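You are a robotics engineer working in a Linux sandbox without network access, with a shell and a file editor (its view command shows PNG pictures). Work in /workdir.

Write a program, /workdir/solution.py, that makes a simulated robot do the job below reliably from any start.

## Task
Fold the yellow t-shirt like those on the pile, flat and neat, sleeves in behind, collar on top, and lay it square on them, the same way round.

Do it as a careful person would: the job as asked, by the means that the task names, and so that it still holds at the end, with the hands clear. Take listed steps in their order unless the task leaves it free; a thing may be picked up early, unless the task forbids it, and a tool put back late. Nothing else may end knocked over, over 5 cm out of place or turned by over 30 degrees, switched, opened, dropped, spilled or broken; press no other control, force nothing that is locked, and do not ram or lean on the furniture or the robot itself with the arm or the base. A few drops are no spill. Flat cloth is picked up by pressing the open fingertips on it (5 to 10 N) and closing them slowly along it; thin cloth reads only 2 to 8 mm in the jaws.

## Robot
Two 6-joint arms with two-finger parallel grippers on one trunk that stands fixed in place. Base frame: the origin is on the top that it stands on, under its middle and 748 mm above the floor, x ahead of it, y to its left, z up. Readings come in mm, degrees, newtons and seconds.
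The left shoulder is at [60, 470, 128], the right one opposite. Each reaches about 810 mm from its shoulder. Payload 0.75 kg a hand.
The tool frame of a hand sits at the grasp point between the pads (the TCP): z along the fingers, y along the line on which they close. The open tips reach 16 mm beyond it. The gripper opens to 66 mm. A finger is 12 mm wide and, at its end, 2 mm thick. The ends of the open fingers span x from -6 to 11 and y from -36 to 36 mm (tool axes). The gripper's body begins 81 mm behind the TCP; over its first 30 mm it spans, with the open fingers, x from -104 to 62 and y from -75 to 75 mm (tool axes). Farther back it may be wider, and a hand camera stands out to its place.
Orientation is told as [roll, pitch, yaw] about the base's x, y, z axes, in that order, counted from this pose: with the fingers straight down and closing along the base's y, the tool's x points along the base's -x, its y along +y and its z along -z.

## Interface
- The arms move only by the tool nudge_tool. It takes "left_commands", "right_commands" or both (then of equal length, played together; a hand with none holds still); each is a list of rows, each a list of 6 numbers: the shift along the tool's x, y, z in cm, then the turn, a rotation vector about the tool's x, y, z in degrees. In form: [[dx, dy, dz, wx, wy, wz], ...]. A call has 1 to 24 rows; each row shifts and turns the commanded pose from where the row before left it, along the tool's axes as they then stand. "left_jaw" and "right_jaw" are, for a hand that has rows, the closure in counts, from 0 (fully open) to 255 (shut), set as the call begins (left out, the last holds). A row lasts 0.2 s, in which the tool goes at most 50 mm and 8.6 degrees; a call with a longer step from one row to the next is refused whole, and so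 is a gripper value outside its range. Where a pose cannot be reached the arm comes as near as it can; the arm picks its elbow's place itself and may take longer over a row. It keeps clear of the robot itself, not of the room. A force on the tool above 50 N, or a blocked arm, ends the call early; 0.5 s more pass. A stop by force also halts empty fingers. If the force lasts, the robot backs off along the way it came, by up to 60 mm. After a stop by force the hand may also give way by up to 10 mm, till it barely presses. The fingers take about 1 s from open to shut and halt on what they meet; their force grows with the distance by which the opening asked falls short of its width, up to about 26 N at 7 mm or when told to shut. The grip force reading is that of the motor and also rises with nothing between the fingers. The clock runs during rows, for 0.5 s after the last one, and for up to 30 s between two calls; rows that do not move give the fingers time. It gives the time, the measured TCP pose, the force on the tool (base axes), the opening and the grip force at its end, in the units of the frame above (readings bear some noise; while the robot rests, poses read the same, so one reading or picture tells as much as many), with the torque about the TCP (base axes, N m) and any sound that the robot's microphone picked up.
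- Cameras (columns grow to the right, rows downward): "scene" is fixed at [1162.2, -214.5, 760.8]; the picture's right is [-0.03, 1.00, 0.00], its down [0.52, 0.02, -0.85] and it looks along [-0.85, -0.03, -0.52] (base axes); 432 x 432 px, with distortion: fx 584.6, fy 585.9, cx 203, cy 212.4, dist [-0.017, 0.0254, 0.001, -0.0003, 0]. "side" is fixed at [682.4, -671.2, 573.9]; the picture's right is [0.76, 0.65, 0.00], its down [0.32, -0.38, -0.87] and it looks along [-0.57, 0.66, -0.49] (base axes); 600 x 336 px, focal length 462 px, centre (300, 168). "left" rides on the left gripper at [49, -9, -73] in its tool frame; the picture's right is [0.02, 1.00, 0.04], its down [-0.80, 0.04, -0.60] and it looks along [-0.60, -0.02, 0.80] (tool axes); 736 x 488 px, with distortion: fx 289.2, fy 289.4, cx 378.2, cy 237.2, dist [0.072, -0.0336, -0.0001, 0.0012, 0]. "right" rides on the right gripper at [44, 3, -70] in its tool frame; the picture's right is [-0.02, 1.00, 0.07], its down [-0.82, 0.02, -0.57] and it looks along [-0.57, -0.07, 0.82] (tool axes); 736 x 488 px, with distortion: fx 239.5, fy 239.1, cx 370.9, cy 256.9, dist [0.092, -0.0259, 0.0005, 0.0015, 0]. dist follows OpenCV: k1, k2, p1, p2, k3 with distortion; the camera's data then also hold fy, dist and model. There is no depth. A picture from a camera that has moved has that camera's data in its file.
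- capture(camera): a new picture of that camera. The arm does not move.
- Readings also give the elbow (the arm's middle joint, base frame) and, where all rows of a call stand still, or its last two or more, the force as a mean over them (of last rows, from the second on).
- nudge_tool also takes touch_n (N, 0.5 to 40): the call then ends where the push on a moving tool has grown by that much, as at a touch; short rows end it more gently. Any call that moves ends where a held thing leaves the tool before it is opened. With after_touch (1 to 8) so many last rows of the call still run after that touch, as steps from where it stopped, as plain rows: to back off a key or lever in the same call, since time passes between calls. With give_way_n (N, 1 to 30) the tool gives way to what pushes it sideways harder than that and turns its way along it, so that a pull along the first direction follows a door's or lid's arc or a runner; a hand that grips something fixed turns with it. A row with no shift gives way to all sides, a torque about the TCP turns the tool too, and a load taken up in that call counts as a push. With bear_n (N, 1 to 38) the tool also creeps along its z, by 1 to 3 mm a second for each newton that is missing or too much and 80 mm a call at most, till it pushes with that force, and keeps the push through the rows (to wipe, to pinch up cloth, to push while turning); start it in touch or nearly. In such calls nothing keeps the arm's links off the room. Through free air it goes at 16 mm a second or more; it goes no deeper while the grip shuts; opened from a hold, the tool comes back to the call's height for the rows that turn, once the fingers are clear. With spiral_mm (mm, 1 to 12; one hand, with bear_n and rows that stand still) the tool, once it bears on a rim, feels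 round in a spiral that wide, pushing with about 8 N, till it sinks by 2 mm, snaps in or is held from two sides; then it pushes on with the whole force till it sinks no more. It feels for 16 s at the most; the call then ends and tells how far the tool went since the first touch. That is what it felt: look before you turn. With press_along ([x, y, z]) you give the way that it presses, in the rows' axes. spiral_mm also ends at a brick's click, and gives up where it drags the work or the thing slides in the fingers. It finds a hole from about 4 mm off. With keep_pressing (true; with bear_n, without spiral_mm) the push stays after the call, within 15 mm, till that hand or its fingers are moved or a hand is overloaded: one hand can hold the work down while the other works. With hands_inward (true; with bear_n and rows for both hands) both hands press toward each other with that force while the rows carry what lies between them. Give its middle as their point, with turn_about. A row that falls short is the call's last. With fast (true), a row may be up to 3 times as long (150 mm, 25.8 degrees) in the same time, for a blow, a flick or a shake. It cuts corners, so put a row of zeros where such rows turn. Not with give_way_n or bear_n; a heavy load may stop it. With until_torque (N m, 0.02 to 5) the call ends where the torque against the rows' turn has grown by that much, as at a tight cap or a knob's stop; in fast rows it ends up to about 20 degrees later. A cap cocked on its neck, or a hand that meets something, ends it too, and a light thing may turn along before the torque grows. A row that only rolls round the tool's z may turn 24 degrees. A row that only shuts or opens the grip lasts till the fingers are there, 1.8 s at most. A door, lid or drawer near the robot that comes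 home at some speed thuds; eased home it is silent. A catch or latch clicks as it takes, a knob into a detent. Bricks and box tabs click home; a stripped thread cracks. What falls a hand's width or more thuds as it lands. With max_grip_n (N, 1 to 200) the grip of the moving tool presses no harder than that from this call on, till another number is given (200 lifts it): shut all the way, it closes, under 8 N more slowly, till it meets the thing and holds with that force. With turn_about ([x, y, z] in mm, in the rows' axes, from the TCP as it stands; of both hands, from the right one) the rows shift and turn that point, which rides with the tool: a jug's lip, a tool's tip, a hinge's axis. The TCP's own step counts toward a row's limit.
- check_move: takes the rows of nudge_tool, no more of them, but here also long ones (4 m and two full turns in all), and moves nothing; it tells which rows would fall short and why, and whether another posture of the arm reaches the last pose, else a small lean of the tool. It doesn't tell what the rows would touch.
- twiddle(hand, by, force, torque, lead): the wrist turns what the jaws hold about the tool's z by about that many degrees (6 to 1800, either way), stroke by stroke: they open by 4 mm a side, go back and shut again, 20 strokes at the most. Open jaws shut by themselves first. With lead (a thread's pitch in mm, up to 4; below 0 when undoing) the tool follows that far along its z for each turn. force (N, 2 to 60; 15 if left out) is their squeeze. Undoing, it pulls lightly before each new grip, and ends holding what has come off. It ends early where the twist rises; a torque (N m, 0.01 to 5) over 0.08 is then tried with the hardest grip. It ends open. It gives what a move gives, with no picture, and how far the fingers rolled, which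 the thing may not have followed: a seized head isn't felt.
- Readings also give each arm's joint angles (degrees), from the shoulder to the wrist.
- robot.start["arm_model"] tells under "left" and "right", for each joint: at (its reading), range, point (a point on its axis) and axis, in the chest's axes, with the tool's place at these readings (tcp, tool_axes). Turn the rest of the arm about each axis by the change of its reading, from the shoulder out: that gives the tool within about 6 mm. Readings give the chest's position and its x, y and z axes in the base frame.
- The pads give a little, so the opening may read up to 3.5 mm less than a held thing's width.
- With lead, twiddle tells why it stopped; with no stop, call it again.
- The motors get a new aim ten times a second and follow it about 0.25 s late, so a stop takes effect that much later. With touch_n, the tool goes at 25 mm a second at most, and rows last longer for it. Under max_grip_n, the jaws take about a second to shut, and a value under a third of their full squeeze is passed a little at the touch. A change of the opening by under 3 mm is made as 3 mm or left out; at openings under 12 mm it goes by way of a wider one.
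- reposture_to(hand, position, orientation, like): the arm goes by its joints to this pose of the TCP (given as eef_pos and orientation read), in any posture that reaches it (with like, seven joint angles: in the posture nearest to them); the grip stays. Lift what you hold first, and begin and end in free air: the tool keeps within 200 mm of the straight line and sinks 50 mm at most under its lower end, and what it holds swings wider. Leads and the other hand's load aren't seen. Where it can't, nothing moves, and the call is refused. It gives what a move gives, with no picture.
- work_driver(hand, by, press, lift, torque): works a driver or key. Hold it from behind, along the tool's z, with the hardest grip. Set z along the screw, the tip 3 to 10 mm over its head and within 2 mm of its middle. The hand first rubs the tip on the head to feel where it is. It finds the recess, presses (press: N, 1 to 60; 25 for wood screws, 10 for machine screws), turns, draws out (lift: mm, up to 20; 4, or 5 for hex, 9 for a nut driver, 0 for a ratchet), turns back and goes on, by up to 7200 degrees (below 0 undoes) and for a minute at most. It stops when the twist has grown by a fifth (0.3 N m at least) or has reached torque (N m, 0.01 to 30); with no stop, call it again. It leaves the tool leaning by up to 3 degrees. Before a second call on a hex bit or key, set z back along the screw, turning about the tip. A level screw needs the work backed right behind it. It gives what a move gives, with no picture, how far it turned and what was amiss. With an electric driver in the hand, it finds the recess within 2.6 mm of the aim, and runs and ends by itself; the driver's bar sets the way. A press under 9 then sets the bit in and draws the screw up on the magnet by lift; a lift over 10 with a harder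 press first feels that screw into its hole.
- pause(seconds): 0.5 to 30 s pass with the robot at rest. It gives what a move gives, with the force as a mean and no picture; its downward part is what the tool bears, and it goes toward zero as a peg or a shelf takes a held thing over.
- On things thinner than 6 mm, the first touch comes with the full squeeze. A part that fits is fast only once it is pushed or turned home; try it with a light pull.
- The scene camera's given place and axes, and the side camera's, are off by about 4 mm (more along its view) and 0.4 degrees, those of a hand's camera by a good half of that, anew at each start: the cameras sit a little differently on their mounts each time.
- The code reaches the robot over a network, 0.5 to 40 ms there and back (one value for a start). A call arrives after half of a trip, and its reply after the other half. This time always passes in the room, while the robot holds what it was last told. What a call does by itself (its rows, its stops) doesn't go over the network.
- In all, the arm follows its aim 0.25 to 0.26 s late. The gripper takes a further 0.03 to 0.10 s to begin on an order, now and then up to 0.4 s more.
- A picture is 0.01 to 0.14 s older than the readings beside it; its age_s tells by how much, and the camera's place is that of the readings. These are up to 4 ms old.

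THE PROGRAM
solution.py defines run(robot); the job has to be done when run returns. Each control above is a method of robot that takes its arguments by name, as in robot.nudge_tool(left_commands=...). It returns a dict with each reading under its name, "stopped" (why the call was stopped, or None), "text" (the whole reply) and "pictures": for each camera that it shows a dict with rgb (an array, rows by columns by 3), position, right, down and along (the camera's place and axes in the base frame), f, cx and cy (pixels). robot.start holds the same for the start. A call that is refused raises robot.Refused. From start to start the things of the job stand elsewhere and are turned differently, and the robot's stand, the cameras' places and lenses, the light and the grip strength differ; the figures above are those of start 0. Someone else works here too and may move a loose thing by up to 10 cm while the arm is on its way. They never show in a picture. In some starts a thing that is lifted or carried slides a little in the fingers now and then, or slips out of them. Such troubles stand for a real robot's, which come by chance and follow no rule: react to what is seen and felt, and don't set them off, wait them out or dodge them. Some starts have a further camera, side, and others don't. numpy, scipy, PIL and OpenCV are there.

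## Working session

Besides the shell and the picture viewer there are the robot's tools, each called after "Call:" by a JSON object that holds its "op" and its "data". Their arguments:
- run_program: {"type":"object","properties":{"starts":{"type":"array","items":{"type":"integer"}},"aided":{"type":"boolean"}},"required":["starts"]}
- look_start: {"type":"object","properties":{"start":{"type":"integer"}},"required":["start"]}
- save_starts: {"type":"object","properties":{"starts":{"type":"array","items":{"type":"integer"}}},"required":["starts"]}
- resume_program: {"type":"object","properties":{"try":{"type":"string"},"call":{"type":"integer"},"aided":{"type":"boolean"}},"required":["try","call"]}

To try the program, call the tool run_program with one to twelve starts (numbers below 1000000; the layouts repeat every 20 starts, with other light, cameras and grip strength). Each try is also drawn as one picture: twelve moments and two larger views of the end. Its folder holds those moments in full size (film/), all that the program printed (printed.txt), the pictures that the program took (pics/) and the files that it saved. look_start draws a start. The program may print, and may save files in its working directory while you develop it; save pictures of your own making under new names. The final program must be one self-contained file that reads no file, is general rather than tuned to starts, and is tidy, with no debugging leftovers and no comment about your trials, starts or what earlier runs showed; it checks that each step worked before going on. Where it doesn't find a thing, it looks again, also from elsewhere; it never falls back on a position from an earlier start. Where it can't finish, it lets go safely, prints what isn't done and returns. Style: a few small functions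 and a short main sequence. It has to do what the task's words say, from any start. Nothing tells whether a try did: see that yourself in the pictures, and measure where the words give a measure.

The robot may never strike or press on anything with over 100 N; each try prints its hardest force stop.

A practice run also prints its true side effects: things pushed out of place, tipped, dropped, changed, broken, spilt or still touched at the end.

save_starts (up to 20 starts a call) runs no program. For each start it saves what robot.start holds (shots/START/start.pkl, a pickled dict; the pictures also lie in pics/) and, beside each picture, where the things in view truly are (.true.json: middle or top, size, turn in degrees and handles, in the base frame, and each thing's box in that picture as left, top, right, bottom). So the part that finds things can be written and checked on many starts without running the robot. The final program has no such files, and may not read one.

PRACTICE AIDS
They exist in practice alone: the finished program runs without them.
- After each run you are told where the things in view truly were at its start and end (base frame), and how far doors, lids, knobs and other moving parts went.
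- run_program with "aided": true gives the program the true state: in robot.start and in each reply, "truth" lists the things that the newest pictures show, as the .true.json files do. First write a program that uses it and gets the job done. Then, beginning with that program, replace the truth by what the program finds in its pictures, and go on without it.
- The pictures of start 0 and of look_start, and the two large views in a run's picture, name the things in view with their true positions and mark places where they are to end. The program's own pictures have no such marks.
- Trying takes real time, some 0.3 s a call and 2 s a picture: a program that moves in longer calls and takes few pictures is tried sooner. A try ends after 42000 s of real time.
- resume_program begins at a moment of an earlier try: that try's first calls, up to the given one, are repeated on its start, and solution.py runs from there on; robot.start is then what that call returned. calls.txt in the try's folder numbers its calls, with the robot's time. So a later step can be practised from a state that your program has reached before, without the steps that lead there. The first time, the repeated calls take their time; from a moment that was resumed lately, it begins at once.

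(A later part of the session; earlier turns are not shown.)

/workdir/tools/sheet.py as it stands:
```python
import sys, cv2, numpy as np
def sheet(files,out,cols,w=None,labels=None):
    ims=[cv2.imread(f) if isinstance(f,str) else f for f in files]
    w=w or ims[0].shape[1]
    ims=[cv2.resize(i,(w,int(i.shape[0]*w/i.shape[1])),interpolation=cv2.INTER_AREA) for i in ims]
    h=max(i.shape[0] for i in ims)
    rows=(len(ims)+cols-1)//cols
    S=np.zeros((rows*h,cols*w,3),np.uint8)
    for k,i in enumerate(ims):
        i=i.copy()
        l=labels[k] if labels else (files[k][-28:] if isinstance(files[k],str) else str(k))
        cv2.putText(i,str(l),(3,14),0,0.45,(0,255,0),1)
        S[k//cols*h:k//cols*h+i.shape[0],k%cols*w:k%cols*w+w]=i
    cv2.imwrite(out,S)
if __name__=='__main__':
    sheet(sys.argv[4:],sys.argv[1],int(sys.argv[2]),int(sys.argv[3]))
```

View /workdir/view/scene.png

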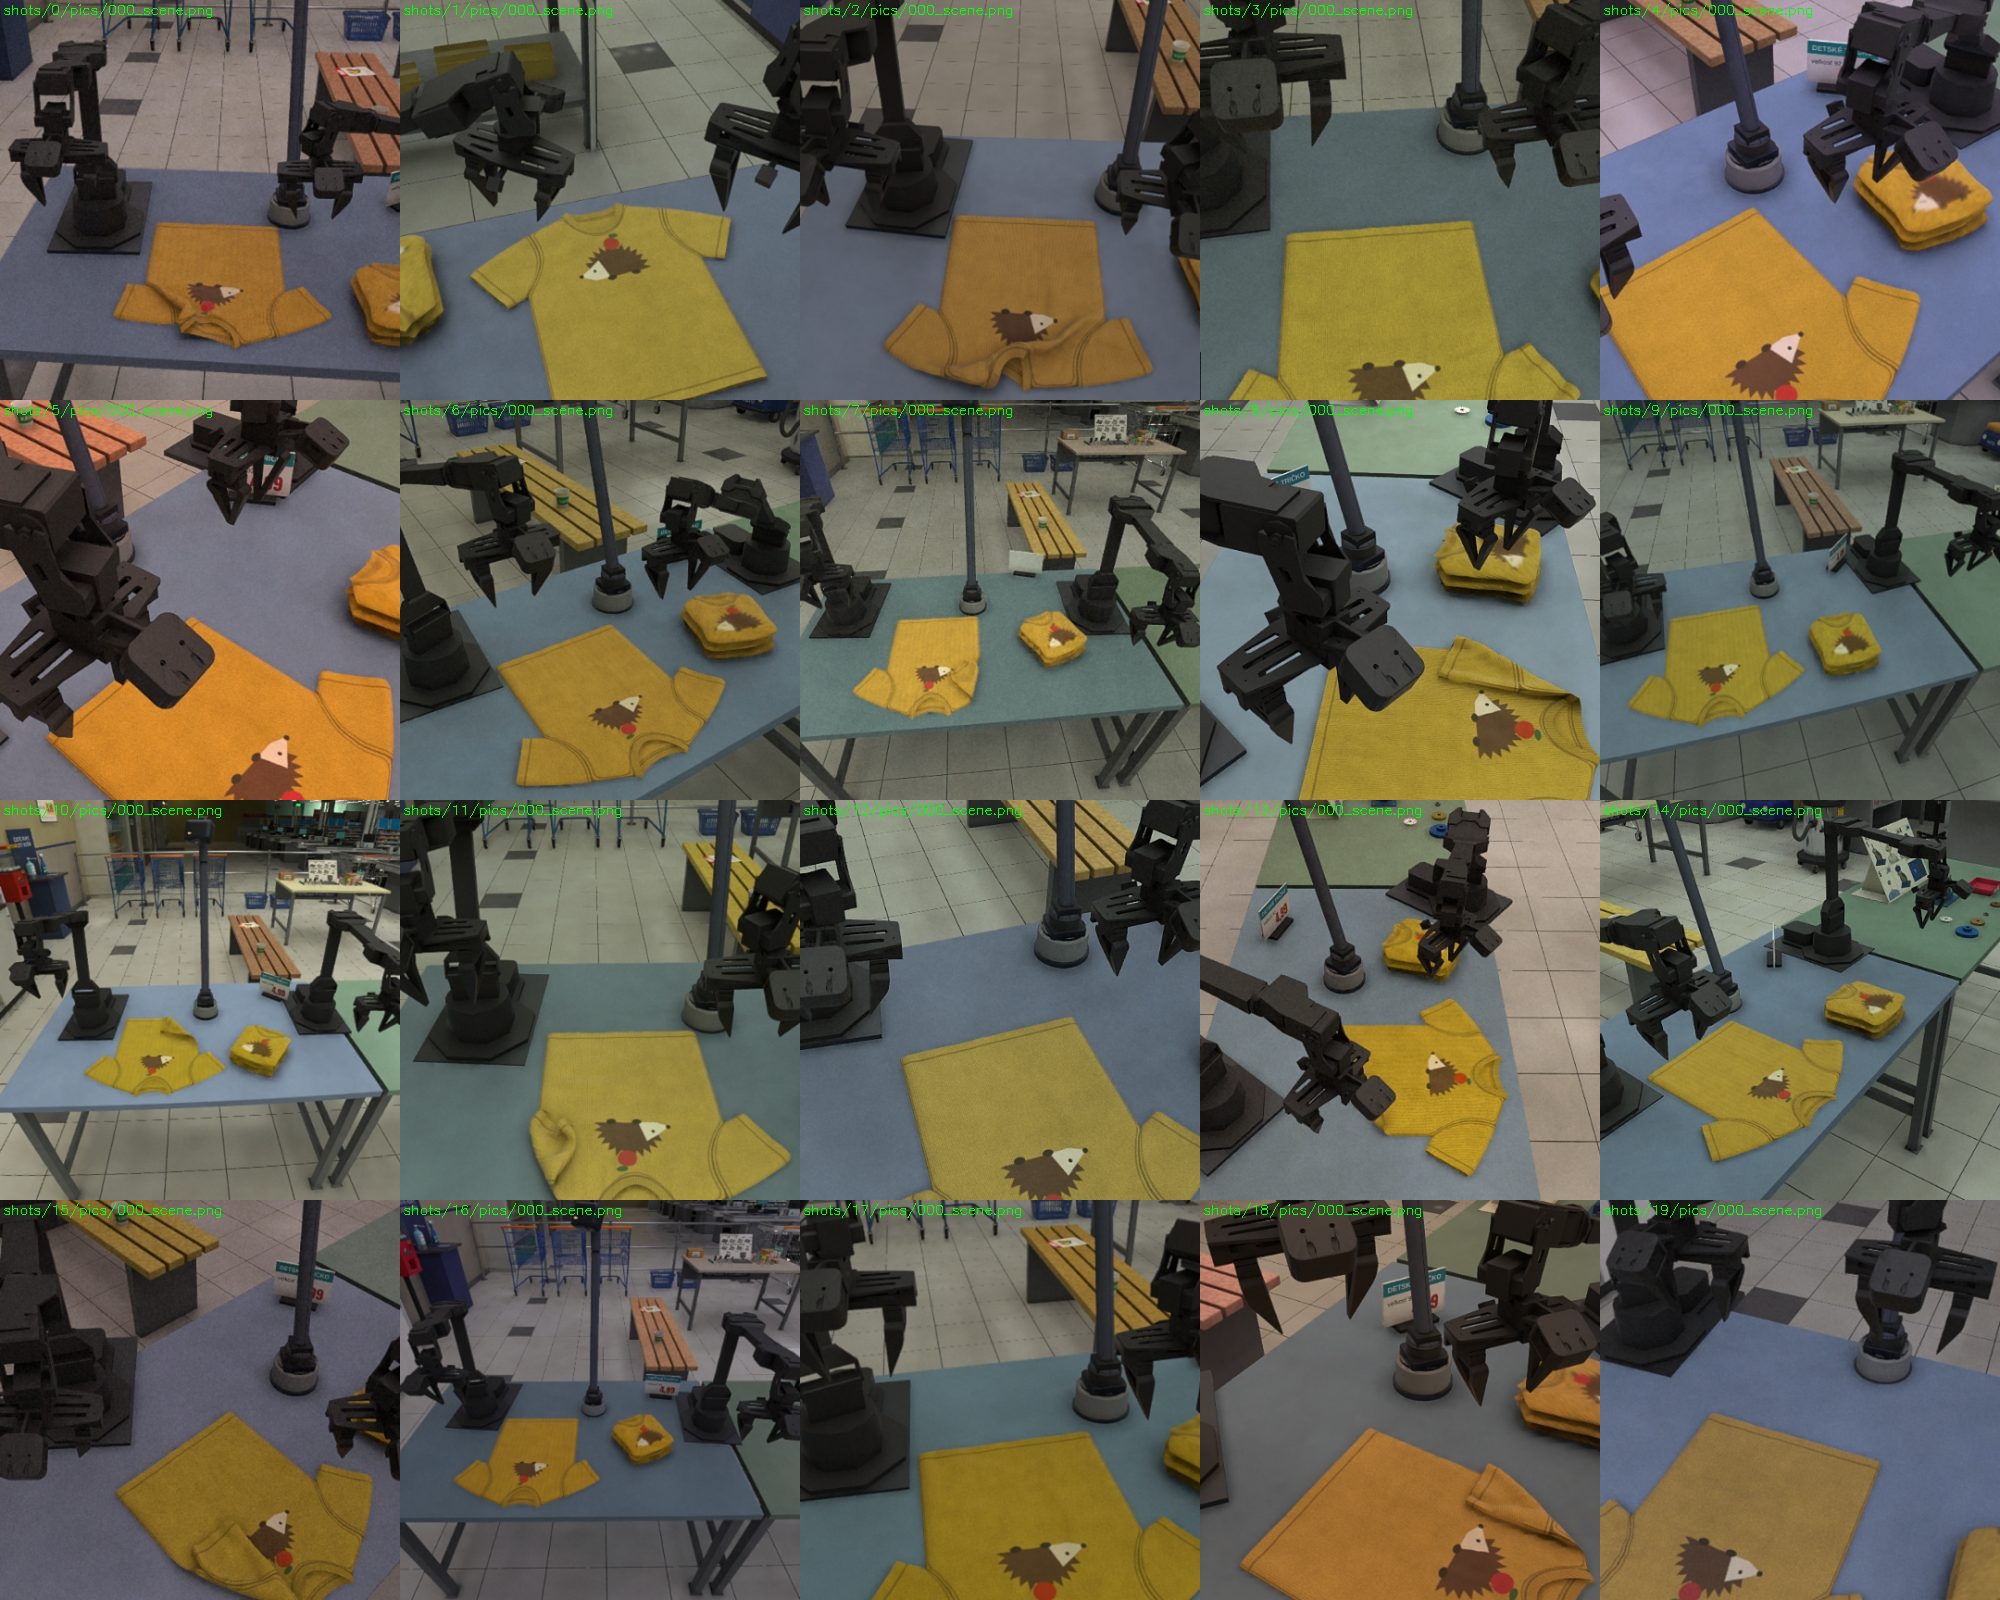

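```bash
cd /workdir; python3 tools/sheet.py view/side.png 4 500 $(for i in $(seq 0 19); do echo shots/$i/pics/000_side.png; done); python3 tools/sheet.py view/left.png 4 500 $(for i in $(seq 0 19); do echo shots/$i/pics/000_left.png; done)
```

```text
(no output)
```

View /workdir/view/side.png

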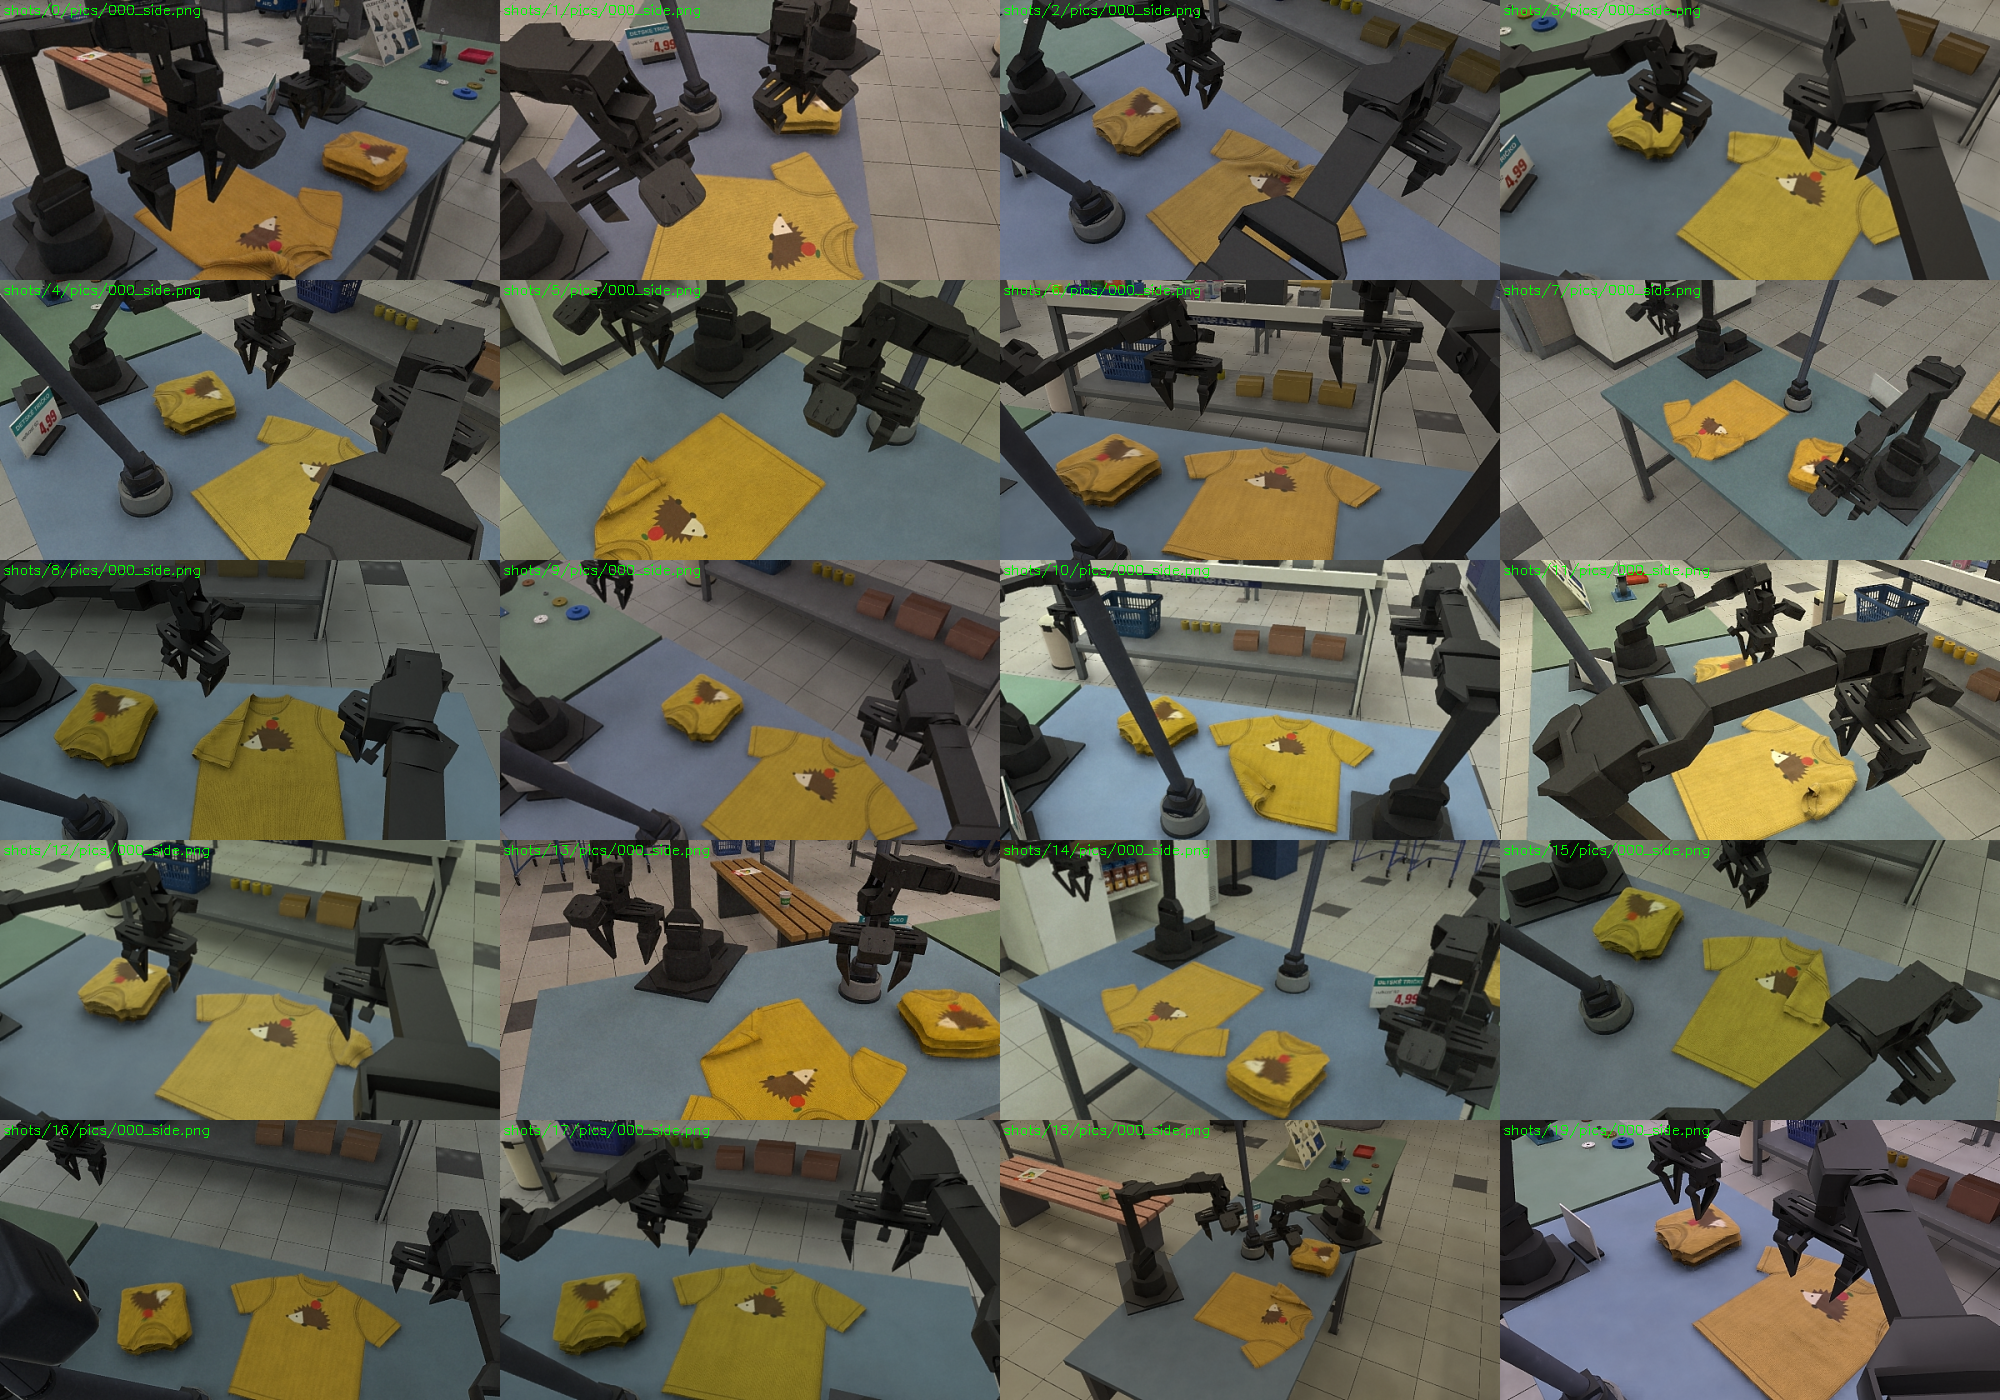

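View /workdir/view/left.png

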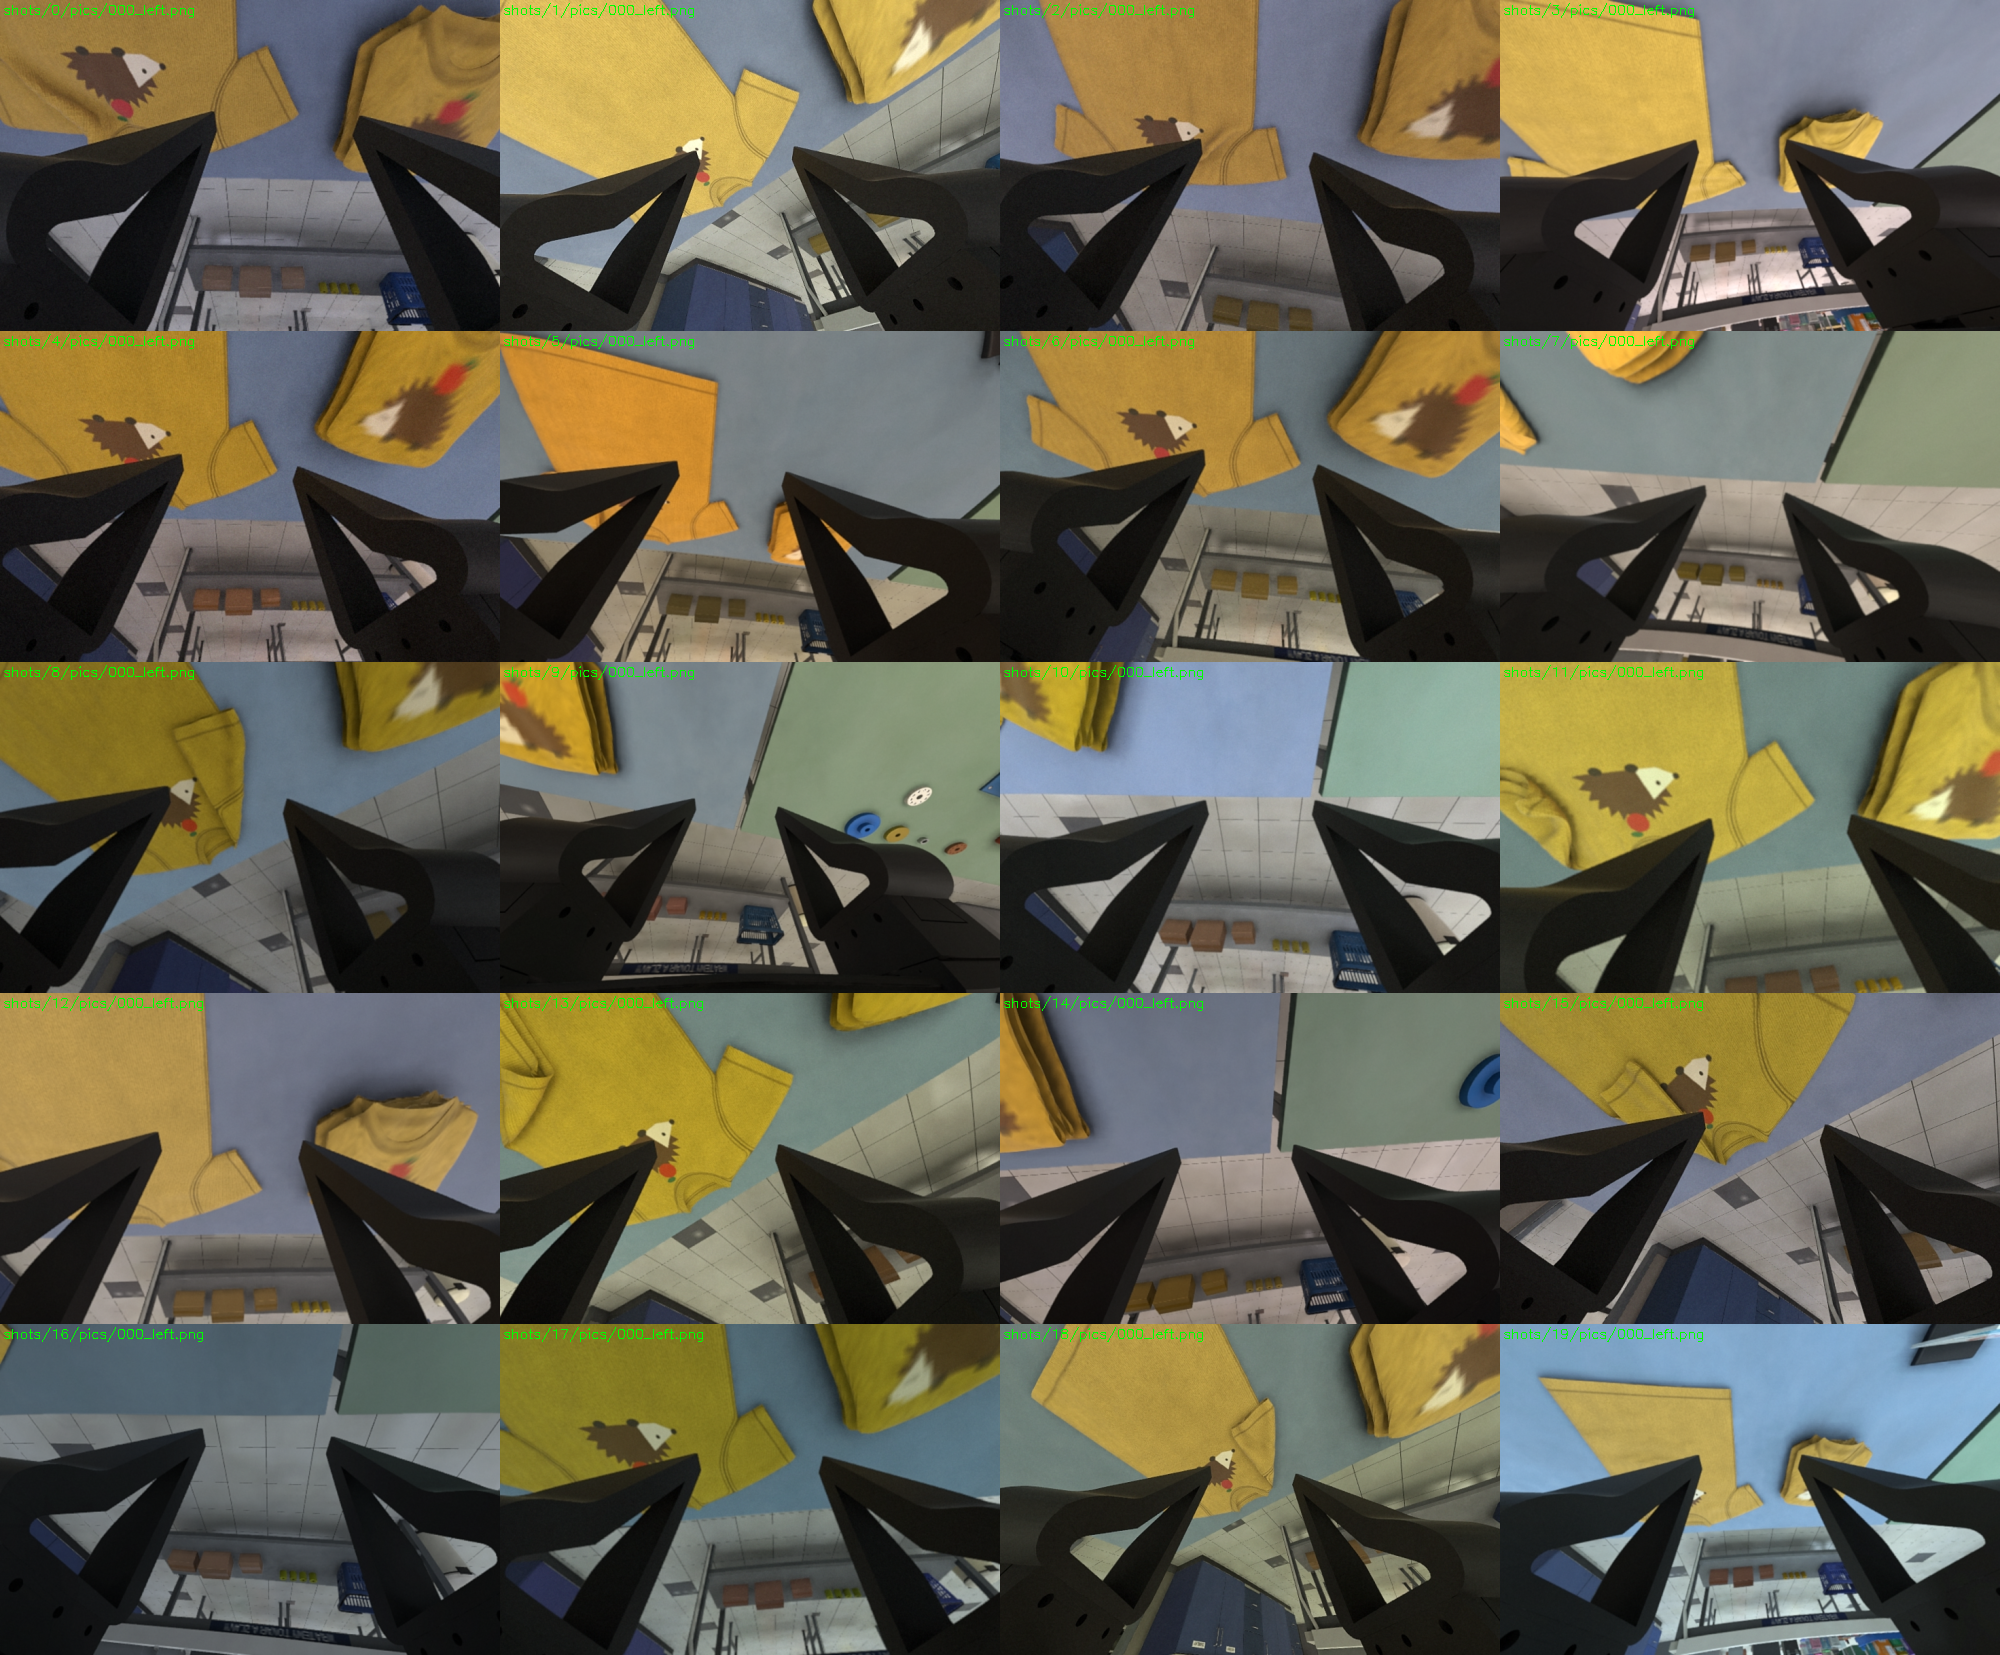

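```bash
cd /workdir; which gcc g++ cc clang tcc rustc go as ld; python3 -c "
import importlib.metadata as m
print([(d.name,d.version) for d in m.distributions()])"
cat > tools/geo.py <<'E'
import numpy as np, cv2, pickle, json
def load(f):
    p=json.load(open(f.replace('.png','.json'))); p['rgb']=cv2.imread(f)[...,::-1]; return p
def project(p,P):
    R=np.array([p['right'],p['down'],p['along']]); q=(np.asarray(P,float)-p['position'])@R.T
    z=np.maximum(q[...,2],1e-3); x,y=q[...,0]/z,q[...,1]/z
    k1,k2,p1,p2,k3=p.get('dist',[0]*5); r2=x*x+y*y
    bad=(q[...,2]<1)|(r2>4); r2=np.minimum(r2,4)
    s=1+k1*r2+k2*r2**2+k3*r2**3
    bad|=(1+3*k1*r2+5*k2*r2**2)<0.2
    u=p['f']*(x*s+2*p1*x*y+p2*(r2+2*x*x))+p['cx']; v=p.get('fy',p['f'])*(y*s+p1*(r2+2*y*y)+2*p2*x*y)+p['cy']
    return np.stack([np.where(bad,-1e4,u),np.where(bad,-1e4,v)],-1)
def top(p,z=0,xr=(-300,800),yr=(-800,700),res=2):
    X,Y=np.meshgrid(np.arange(xr[1],xr[0],-res),np.arange(yr[1],yr[0],-res),indexing='ij')
    uv=project(p,np.stack([X,Y,X*0+z],-1)).astype(np.float32)
    return cv2.remap(np.ascontiguousarray(p['rgb']),uv[...,0],uv[...,1],cv2.INTER_LINEAR)
E
cat > /tmp/a.py <<'E'
import sys; sys.path.insert(0,'tools')
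from geo import *; from sheet import sheet
ims=[];L=[]
for s,c in [(7,'scene'),(10,'scene'),(16,'scene'),(18,'side'),(9,'scene'),(13,'scene')]:
    d=pickle.load(open(f'shots/{s}/start.pkl','rb'))
    t=top(d['pictures'][c],-5)[...,::-1].copy()
    for x in range(-200,800,100): cv2.line(t,(0,(800-x)//2),(750,(800-x)//2),(255,255,255) if x==0 else (120,120,120),1)
    for y in range(-700,700,100): cv2.line(t,((700-y)//2,0),((700-y)//2,550),(255,255,255) if y==0 else (120,120,120),1)
    for y in (470,-470):
        for r in (595,720): cv2.circle(t,((700-y)//2,370),r//2,(0,0,255),1)
    ims.append(t);L.append(s)
sheet(ims,'view/a.png',3,660,L)
E
python3 /tmp/a.py
```

```text
[('opencv-python-headless', '4.12.0.88'), ('PyOpenGL', '3.1.10'), ('scipy', '1.16.1'), ('pillow', '12.3.0'), ('fsspec', '2024.12.0'), ('numpy', '2.3.5'), ('absl-py', '2.2.2'), ('glfw', '2.10.0'), ('mujoco', '3.10.0'), ('etils', '1.12.0'), ('typing_extensions', '4.15.0'), ('importlib_resources', '6.4.4'), ('zipp', '3.21.0')]which: no gcc in (/usr/local/sbin:/usr/local/bin:/usr/sbin:/usr/bin:/sbin:/bin)
which: no g++ in (/usr/local/sbin:/usr/local/bin:/usr/sbin:/usr/bin:/sbin:/bin)
which: no cc in (/usr/local/sbin:/usr/local/bin:/usr/sbin:/usr/bin:/sbin:/bin)
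which: no clang in (/usr/local/sbin:/usr/local/bin:/usr/sbin:/usr/bin:/sbin:/bin)
which: no tcc in (/usr/local/sbin:/usr/local/bin:/usr/sbin:/usr/bin:/sbin:/bin)
which: no rustc in (/usr/local/sbin:/usr/local/bin:/usr/sbin:/usr/bin:/sbin:/bin)
which: no go in (/usr/local/sbin:/usr/local/bin:/usr/sbin:/usr/bin:/sbin:/bin)
which: no as in (/usr/local/sbin:/usr/local/bin:/usr/sbin:/usr/bin:/sbin:/bin)
which: no ld in (/usr/local/sbin:/usr/local/bin:/usr/sbin:/usr/bin:/sbin:/bin)
```

View /workdir/view/a.png

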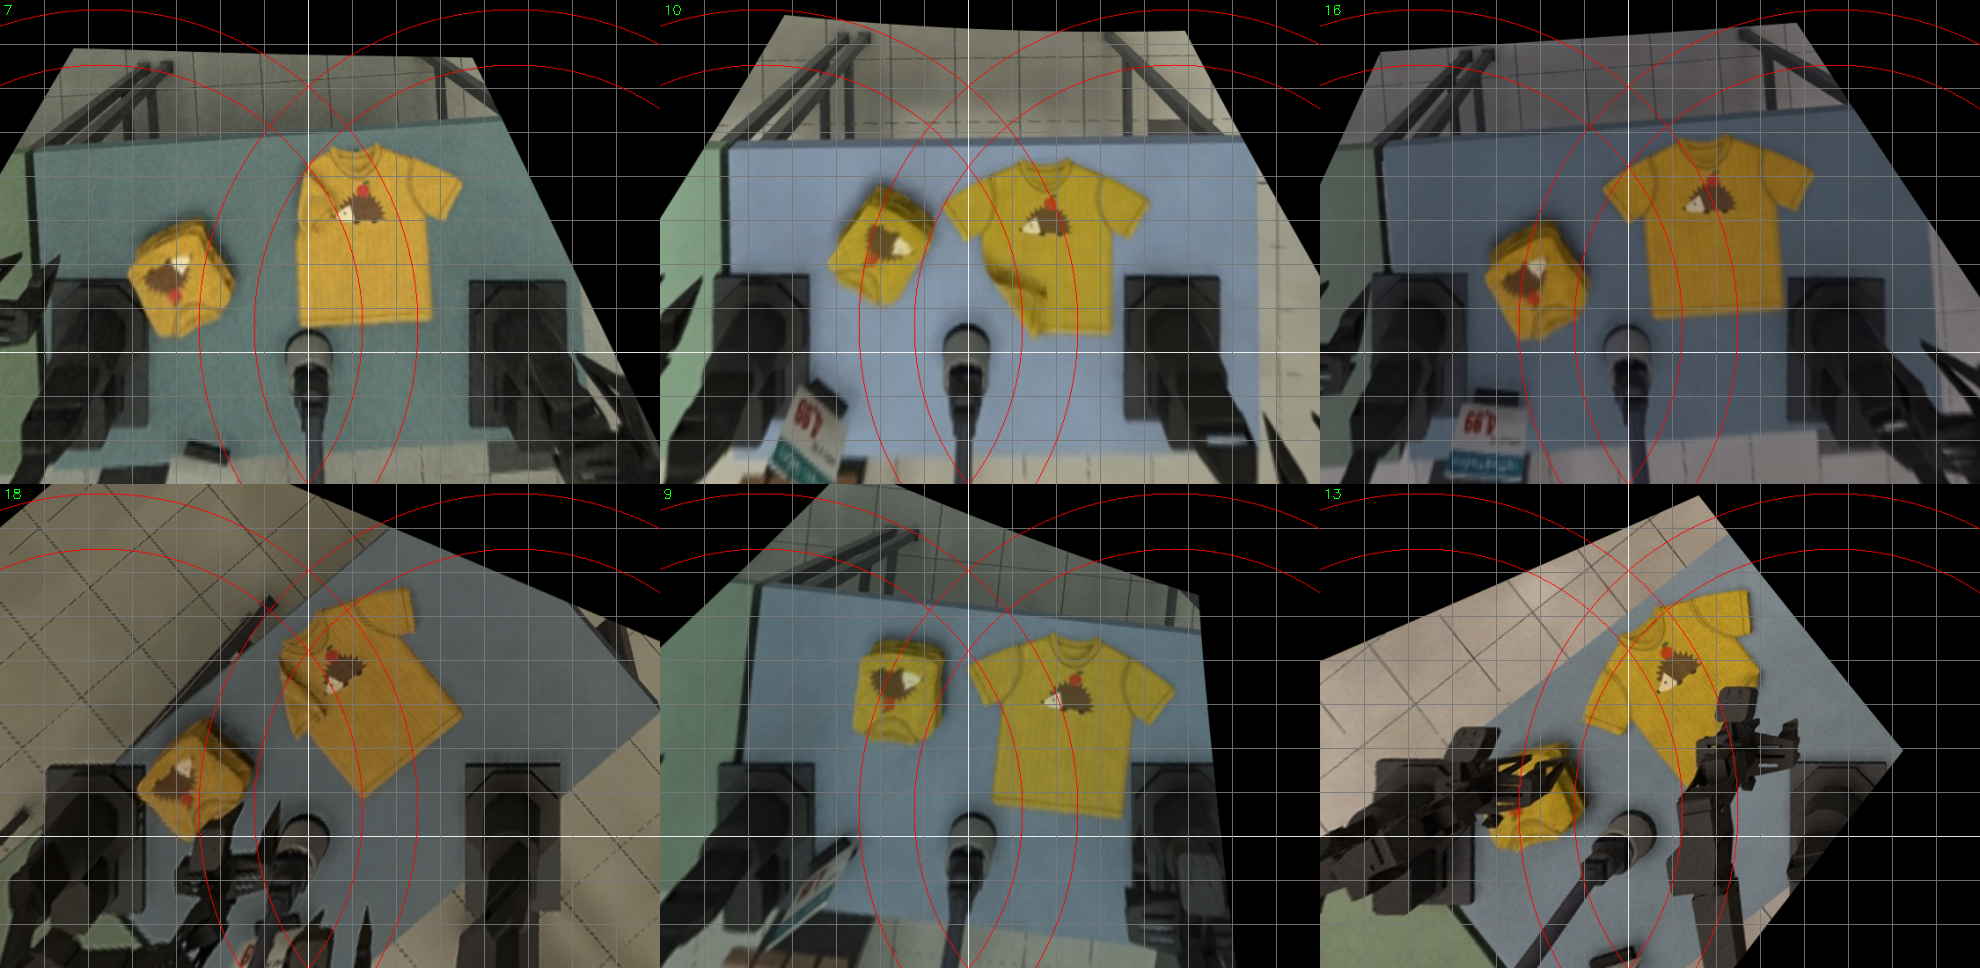

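```bash
cd /workdir; cat > lib0.py <<'E'
import time, pickle
import numpy as np
from scipy.spatial.transform import Rotation as Rot, Slerp

DOWN = np.diag([-1.0, 1.0, -1.0])
SH = {"left": np.array([60, 470.0]), "right": np.array([60, -470.0])}
def ori(rpy): return Rot.from_euler("xyz", rpy, degrees=True).as_matrix() @ DOWN
def lean(h, p, yaw, tilt):
    d = np.asarray(p[:2]) - SH[h]; d = d/np.linalg.norm(d)
    return Rot.from_rotvec(np.radians(tilt)*np.array([d[1], -d[0], 0])).as_matrix() @ ori([0,0,yaw])
class Bot:
    def __init__(s, robot):
        s.r = robot; s.last = robot.start; s.log=[]
        s.cmd = {h: s.pose(h) for h in SH}
    def pose(s, h): return np.array(s.last[h+"_eef_pos"]), ori(s.last[h+"_orientation"])
    def note(s, tag):
        l=s.last
        for h in tag[1]:
            print(tag[0], h, 't',l['clock'], 'cmd', s.cmd[h][0].round(1), 'pos', l[h+'_eef_pos'], 'dR', np.degrees(Rot.from_matrix(s.pose(h)[1]@s.cmd[h][1].T).as_rotvec()).round(1), 'F', l[h+'_force'], 'w', l[h+'_grip_width'], l[h+'_grasp_force'], l['stopped'], list(l.get('pictures',{})), flush=True)
    def go(s, paths, step=45, jaw=None, hold=0, tag='', **kw):
        n = None
        seqs = {h: [s.cmd[h]] + [(np.array(p, float), R) for p, R in w] for h, w in paths.items()}
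        K = len(next(iter(seqs.values())))
        poses = {h: [] for h in seqs}
        for k in range(1, K):
            n = 1
            for q in seqs.values():
                n = max(n, np.linalg.norm(q[k][0]-q[k-1][0])/step, np.degrees(Rot.from_matrix(q[k][1]@q[k-1][1].T).magnitude())/8)
            n = int(np.ceil(n))
            for h, q in seqs.items():
                w = Rot.from_matrix(q[k][1]@q[k-1][1].T).as_rotvec()
                for i in range(1, n+1):
                    poses[h].append((q[k-1][0]+(q[k][0]-q[k-1][0])*i/n, Rot.from_rotvec(w*i/n).as_matrix()@q[k-1][1]))
        for h in poses: poses[h] += [poses[h][-1]]*hold
        N = len(next(iter(poses.values())))
        for a in range(0, N, 24):
            args = dict(kw)
            for h in poses:
                rows = []
                for p, R in poses[h][a:a+24]:
                    p0, R0 = s.cmd[h]
                    rows.append([*(R0.T@(p-p0)/10).tolist(), *np.degrees(Rot.from_matrix(R0.T@R).as_rotvec()).tolist()])
                    s.cmd[h] = (p, R)
                args[h+"_commands"] = rows
                if jaw is not None: args[h+"_jaw"] = jaw
            s.last = s.r.nudge_tool(**args)
            s.note((tag, list(poses)))
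        return s.last
    def snap(s, *cams):
        for c in cams:
            r = s.r.capture(camera=c)
        for t in r.get('truth', []):
            if t['name'].startswith('yellow'): print('   ', t)
        return r
E
cat lib0.py > solution.py; cat >> solution.py <<'E'
def run(robot):
    t0=time.time()
    b = Bot(robot)
    T = [t for t in robot.start['truth'] if t['name'].startswith('yellow')][0]
    print(T)
    b.go({'right':[b.cmd['right']]},tag='zero'); print(b.last['text'], time.time()-t0)
    b.go({'right':[b.cmd['right']]},tag='zero')
    c=np.array(T['own_corners'][2])+[35,10,0]
    R=ori([0,0,20])
    b.go({'right':[([c[0],c[1],60],R)]},tag='above'); print(time.time()-t0)
    b.go({'right':[b.cmd['right']]},tag='zero')
    b.go({'right':[b.cmd['right']]},tag='zero',jaw=100,hold=2)
    b.go({'right':[([c[0],c[1],30],R)]},tag='near'); print(time.time()-t0)
    b.go({'right':[b.cmd['right']]},tag='bear',hold=8,bear_n=6); print(b.last['text'], time.time()-t0)
    b.snap('right')
    b.go({'right':[b.cmd['right']]},tag='close',hold=6,bear_n=6,jaw=255); print(b.last['text'], time.time()-t0)
    b.snap('right')
    b.go({'right':[b.cmd['right']]},tag='zero')
    b.go({'right':[([c[0],c[1]+60,130],R)]},tag='lift',step=25); print(time.time()-t0)
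    b.snap('right','side','scene'); print(time.time()-t0)
    b.go({'right':[([c[0]-10,c[1]+150,170],R),([c[0]-20,c[1]+250,120],R),([c[0]-25,c[1]+290,45],R)]},tag='over',step=25); print(time.time()-t0)
    b.go({'right':[b.cmd['right']]},tag='open',jaw=100,hold=2)
    b.go({'right':[([c[0]-25,c[1]+290,150],R),([250,-250,300],ori([0,20,20]))]},tag='up'); print(time.time()-t0)
    b.snap('right','side','scene'); print(time.time()-t0)
E
```

```text
(no output)
```

Call:
{"op": "run_program", "data": {"starts": [16], "aided": true}}

```text
start 16: the program ran to its end; ended at 21 s after 21 calls; force stops 0; side effects: none; picture: runs/003_start16/film.png
truly, at the start (base frame, mm): yellow t-shirt middle [295.0, -188.0, -3.0], its own corners (two of the hem, then the upper outer ends) [[77.0, -56.0, -3.0], [104.0, -356.0, -2.0], [416.0, -409.0, -2.0], [375.0, 50.0, -2.0]], the middle of its top edge [474.0, -172.0, -3.0], 100% lying open; folded yellow t-shirt middle [182.0, 197.0, 46.0], turned 120.0 degrees; folded yellow t-shirt middle [185.0, 192.0, 25.0], turned 121.0 degrees; folded yellow t-shirt middle [187.0, 198.0, 5.0], turned 119.0 degrees
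truly, at the end (base frame, mm): yellow t-shirt middle [295.0, -188.0, -3.0], its own corners (two of the hem, then the upper outer ends) [[77.0, -56.0, -3.0], [104.0, -356.0, -3.0], [416.0, -409.0, -2.0], [375.0, 50.0, -2.0]], the middle of its top edge [474.0, -172.0, -3.0], 100% lying open; folded yellow t-shirt middle [182.0, 197.0, 46.0], turned 120.0 degrees; folded yellow t-shirt middle [185.0, 192.0, 25.0], turned 121.0 degrees; folded yellow t-shirt middle [187.0, 198.0, 5.0], turned 119.0 degrees
ation: [-0.1, 1.0, -0.1]
left_force: [0.3, -0.5, 0.4]
left_mean force: [0.94, 0.08, 0.87]
left_moment: [-0.01, 0.05, 0.04]
left_grip_width: 66.1
left_grasp_force: 0.1
left_joint angles: [-0.1, -3.8, 0.0, 89.4, 0.1, 95.4, -0.2]
left_elbow: [100.0, 470.0, 430.7]
right_eef_pos: [454.6, -398.8, 11.3]
right_orientation: [0.0, -0.5, 20.0]
right_force: [0.5, -0.4, 10.1]
right_mean force: [-1.71, -0.31, 9.35]
right_moment: [-0.05, 0.0, 0.05]
right_grip_width: 0.0
right_grasp_force: 25.9
right_joint angles: [10.2, 20.0, 0.0, 106.6, 0.1, 53.0, -9.8]
right_elbow: [216.2, -442.1, 389.8]
right joints allow a turn about the tool's z of: [180.0, -160.0]
chest position: [-0.0, 0.2, 127.9]
chest axes: [[1.0, 0.0, 0.0002], [0.0, 1.0, -0.0001], [-0.0002, 0.0001, 1.0]] 8.079623460769653
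    {'name': 'yellow t-shirt', 'centre': [295.0, -188.0, -3.0], 'corners': [[77.0, -56.0, -3.0], [104.0, -356.0, -3.0], [416.0, -409.0, -2.0], [375.0, 50.0, -2.0]], 'top_z': 3.0, 'own_corners': [[77.0, -56.0, -3.0], [104.0, -356.0, -3.0], [416.0, -409.0, -2.0], [375.0, 50.0, -2.0]], 'lies_open': 1.0, 'neck': [474.0, -172.0, -3.0]}
zero right t 11.8 cmd [ 451. -399.   30.] pos [454.6, -398.8, 11.3] dR [ 0.2 -0.5  0. ] F [1.9, -0.3, 9.3] w 0.0 26.7 None []
lift right t 13.3 cmd [ 451. -339.  130.] pos [450.0, -342.3, 96.8] dR [-0.5  1.5 -0. ] F [0.2, -0.4, -1.7] w 0.0 26.2 None []
10.04568076133728
    {'name': 'yellow t-shirt', 'centre': [295.0, -188.0, -3.0], 'corners': [[77.0, -56.0, -3.0], [104.0, -356.0, -3.0], [416.0, -409.0, -2.0], [375.0, 50.0, -2.0]], 'top_z': 3.0, 'own_corners': [[77.0, -56.0, -3.0], [104.0, -356.0, -3.0], [416.0, -409.0, -2.0], [375.0, 50.0, -2.0]], 'lies_open': 1.0, 'neck': [474.0, -172.0, -3.0]}
11.256721496582031
over right t 16.5 cmd [ 426. -109.   45.] pos [424.8, -112.8, 23.2] dR [-0.7  0.5  0. ] F [-3.6, -3.0, 1.2] w 0.0 25.8 None []
12.936898946762085
open right t 18.2 cmd [ 426. -109.   45.] pos [426.8, -111.5, 22.9] dR [-0.3 -0.   0. ] F [-0.1, -0.1, 0.6] w 39.9 0.0 None []
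up right t 20.8 cmd [ 250. -250.  300.] pos [253.0, -248.2, 274.1] dR [-0.4 -0.3  0.2] F [2.2, 2.2, 0.7] w 39.9 0.1 None []
15.21956181526184
    {'name': 'yellow t-shirt', 'centre': [295.0, -188.0, -3.0], 'corners': [[77.0, -56.0, -3.0], [104.0, -356.0, -3.0], [416.0, -409.0, -2.0], [375.0, 50.0, -2.0]], 'top_z': 3.0, 'own_corners': [[77.0, -56.0, -3.0], [104.0, -356.0, -3.0], [416.0, -409.0, -2.0], [375.0, 50.0, -2.0]], 'lies_open': 1.0, 'neck': [474.0, -172.0, -3.0]}
16.55948543548584
```

```bash
cd /workdir; ls
```

```text
lib0.py
pics
runs
shots
solution.py
start0
tools
view
```

```bash
cd /workdir; ls -R runs/003_start16 | head -60; grep -v "^left\|^chest\|^    {" runs/003_start16/printed.txt; cat runs/003_start16/calls.txt | cut -c1-200
```

```text
runs/003_start16:
calls.txt
film
film.png
pics
printed.txt
solution.py

runs/003_start16/film:
00_0s.png
01_5s.png
02_5s.png
03_11s.png
04_11s.png
05_13s.png
06_13s.png
07_21s.png
08_21s.png
09_21s.png
10_21s.png
11_21s.png

runs/003_start16/pics:
000_left.json
000_left.png
000_right.json
000_right.png
000_scene.json
000_scene.png
000_side.json
000_side.png
009_right.json
009_right.png
012_right.json
012_right.png
015_right.json
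015_right.png
016_side.json
016_side.png
017_scene.json
017_scene.png
022_right.json
022_right.png
023_side.json
023_side.png
024_scene.json
024_scene.png
{'name': 'yellow t-shirt', 'centre': [295.0, -188.0, -3.0], 'corners': [[77.0, -56.0, -3.0], [104.0, -356.0, -2.0], [416.0, -409.0, -2.0], [375.0, 50.0, -2.0]], 'top_z': 3.0, 'own_corners': [[77.0, -56.0, -3.0], [104.0, -356.0, -2.0], [416.0, -409.0, -2.0], [375.0, 50.0, -2.0]], 'lies_open': 1.0, 'neck': [474.0, -172.0, -3.0]}
zero right t 0.8 cmd [ 320.3 -384.1  260. ] pos [320.4, -384.6, 259.9] dR [-0.1 -0.   0. ] F [-0.2, -0.8, 0.1] w 66.1 0.0 None []
clock: 0.8
right_eef_pos: [320.4, -384.6, 259.9]
right_orientation: [-0.5, 0.5, 0.0]
right_force: [-0.2, -0.8, 0.1]
right_mean force: [0.19, 0.03, 0.41]
right_moment: [-0.01, 0.1, 0.0]
right_grip_width: 66.1
right_grasp_force: 0.0
right_joint angles: [18.4, -15.4, 0.0, 100.4, -0.3, 95.7, 18.3]
right_elbow: [39.1, -477.0, 433.1]
right joints allow a turn about the tool's z of: [150.0, -190.0]
zero right t 1.5 cmd [ 320.3 -384.1  260. ] pos [320.4, -384.6, 259.9] dR [-0.1 -0.   0. ] F [-0.1, -0.4, 0.0] w 66.1 0.1 None []
above right t 3.2 cmd [ 451. -399.   60.] pos [447.8, -399.1, 59.6] dR [ 0.1  0.6 -0.1] F [-3.5, 0.1, 0.7] w 66.1 0.0 None []
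1.6620566844940186
zero right t 3.9 cmd [ 451. -399.   60.] pos [449.0, -399.4, 58.5] dR [ 0.2  0.5 -0.2] F [-3.4, -0.7, -0.3] w 66.1 0.0 None []
zero right t 5.4 cmd [ 451. -399.   60.] pos [450.4, -398.9, 58.5] dR [ 0.2  0.4 -0.2] F [-3.1, -0.5, -0.4] w 39.9 0.1 None []
near right t 6.2 cmd [ 451. -399.   30.] pos [453.5, -398.6, 32.8] dR [ 0.3  0.  -0.2] F [0.1, -0.1, 1.6] w 39.9 0.0 None []
3.3799185752868652
bear right t 8.5 cmd [ 451. -399.   30.] pos [453.7, -398.8, 11.9] dR [ 0.3 -0.1 -0.6] F [-6.4, -0.7, 15.5] w 39.5 0.1 None []
clock: 8.5
right_eef_pos: [453.7, -398.8, 11.9]
right_orientation: [0.2, -0.2, 19.4]
right_force: [-6.4, -0.7, 15.5]
right_mean force: [-0.61, 0.09, 4.32]
right_moment: [-0.32, 0.26, -0.16]
right_grip_width: 39.5
right_grasp_force: 0.1
right_joint angles: [10.1, 19.9, 0.0, 106.5, 0.3, 53.4, -9.4]
right_elbow: [216.2, -442.1, 389.8]
right joints allow a turn about the tool's z of: [180.0, -160.0]
close right t 11.0 cmd [ 451. -399.   30.] pos [454.6, -398.8, 11.3] dR [ 0.2 -0.5  0. ] F [0.5, -0.4, 10.1] w 0.0 25.9 None []
clock: 11.0
right_eef_pos: [454.6, -398.8, 11.3]
right_orientation: [0.0, -0.5, 20.0]
right_force: [0.5, -0.4, 10.1]
right_mean force: [-1.71, -0.31, 9.35]
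right_moment: [-0.05, 0.0, 0.05]
right_grip_width: 0.0
right_grasp_force: 25.9
right_joint angles: [10.2, 20.0, 0.0, 106.6, 0.1, 53.0, -9.8]
right_elbow: [216.2, -442.1, 389.8]
right joints allow a turn about the tool's z of: [180.0, -160.0]
zero right t 11.8 cmd [ 451. -399.   30.] pos [454.6, -398.8, 11.3] dR [ 0.2 -0.5  0. ] F [1.9, -0.3, 9.3] w 0.0 26.7 None []
lift right t 13.3 cmd [ 451. -339.  130.] pos [450.0, -342.3, 96.8] dR [-0.5  1.5 -0. ] F [0.2, -0.4, -1.7] w 0.0 26.2 None []
10.04568076133728
11.256721496582031
over right t 16.5 cmd [ 426. -109.   45.] pos [424.8, -112.8, 23.2] dR [-0.7  0.5  0. ] F [-3.6, -3.0, 1.2] w 0.0 25.8 None []
12.936898946762085
open right t 18.2 cmd [ 426. -109.   45.] pos [426.8, -111.5, 22.9] dR [-0.3 -0.   0. ] F [-0.1, -0.1, 0.6] w 39.9 0.0 None []
up right t 20.8 cmd [ 250. -250.  300.] pos [253.0, -248.2, 274.1] dR [-0.4 -0.3  0.2] F [2.2, 2.2, 0.7] w 39.9 0.1 None []
15.21956181526184
16.55948543548584
1 0.8 s nudge_tool
2 1.5 s nudge_tool
3 3.2 s nudge_tool
4 3.9 s nudge_tool
5 5.4 s nudge_tool
6 6.2 s nudge_tool
7 8.5 s nudge_tool
8 8.5 s capture
9 11.0 s nudge_tool
10 11.0 s capture
11 11.8 s nudge_tool
12 13.3 s nudge_tool
13 13.3 s capture
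14 13.3 s capture
15 13.4 s capture
16 16.5 s nudge_tool
17 18.2 s nudge_tool
18 20.8 s nudge_tool
19 20.9 s capture
20 20.9 s capture
21 20.9 s capture
```

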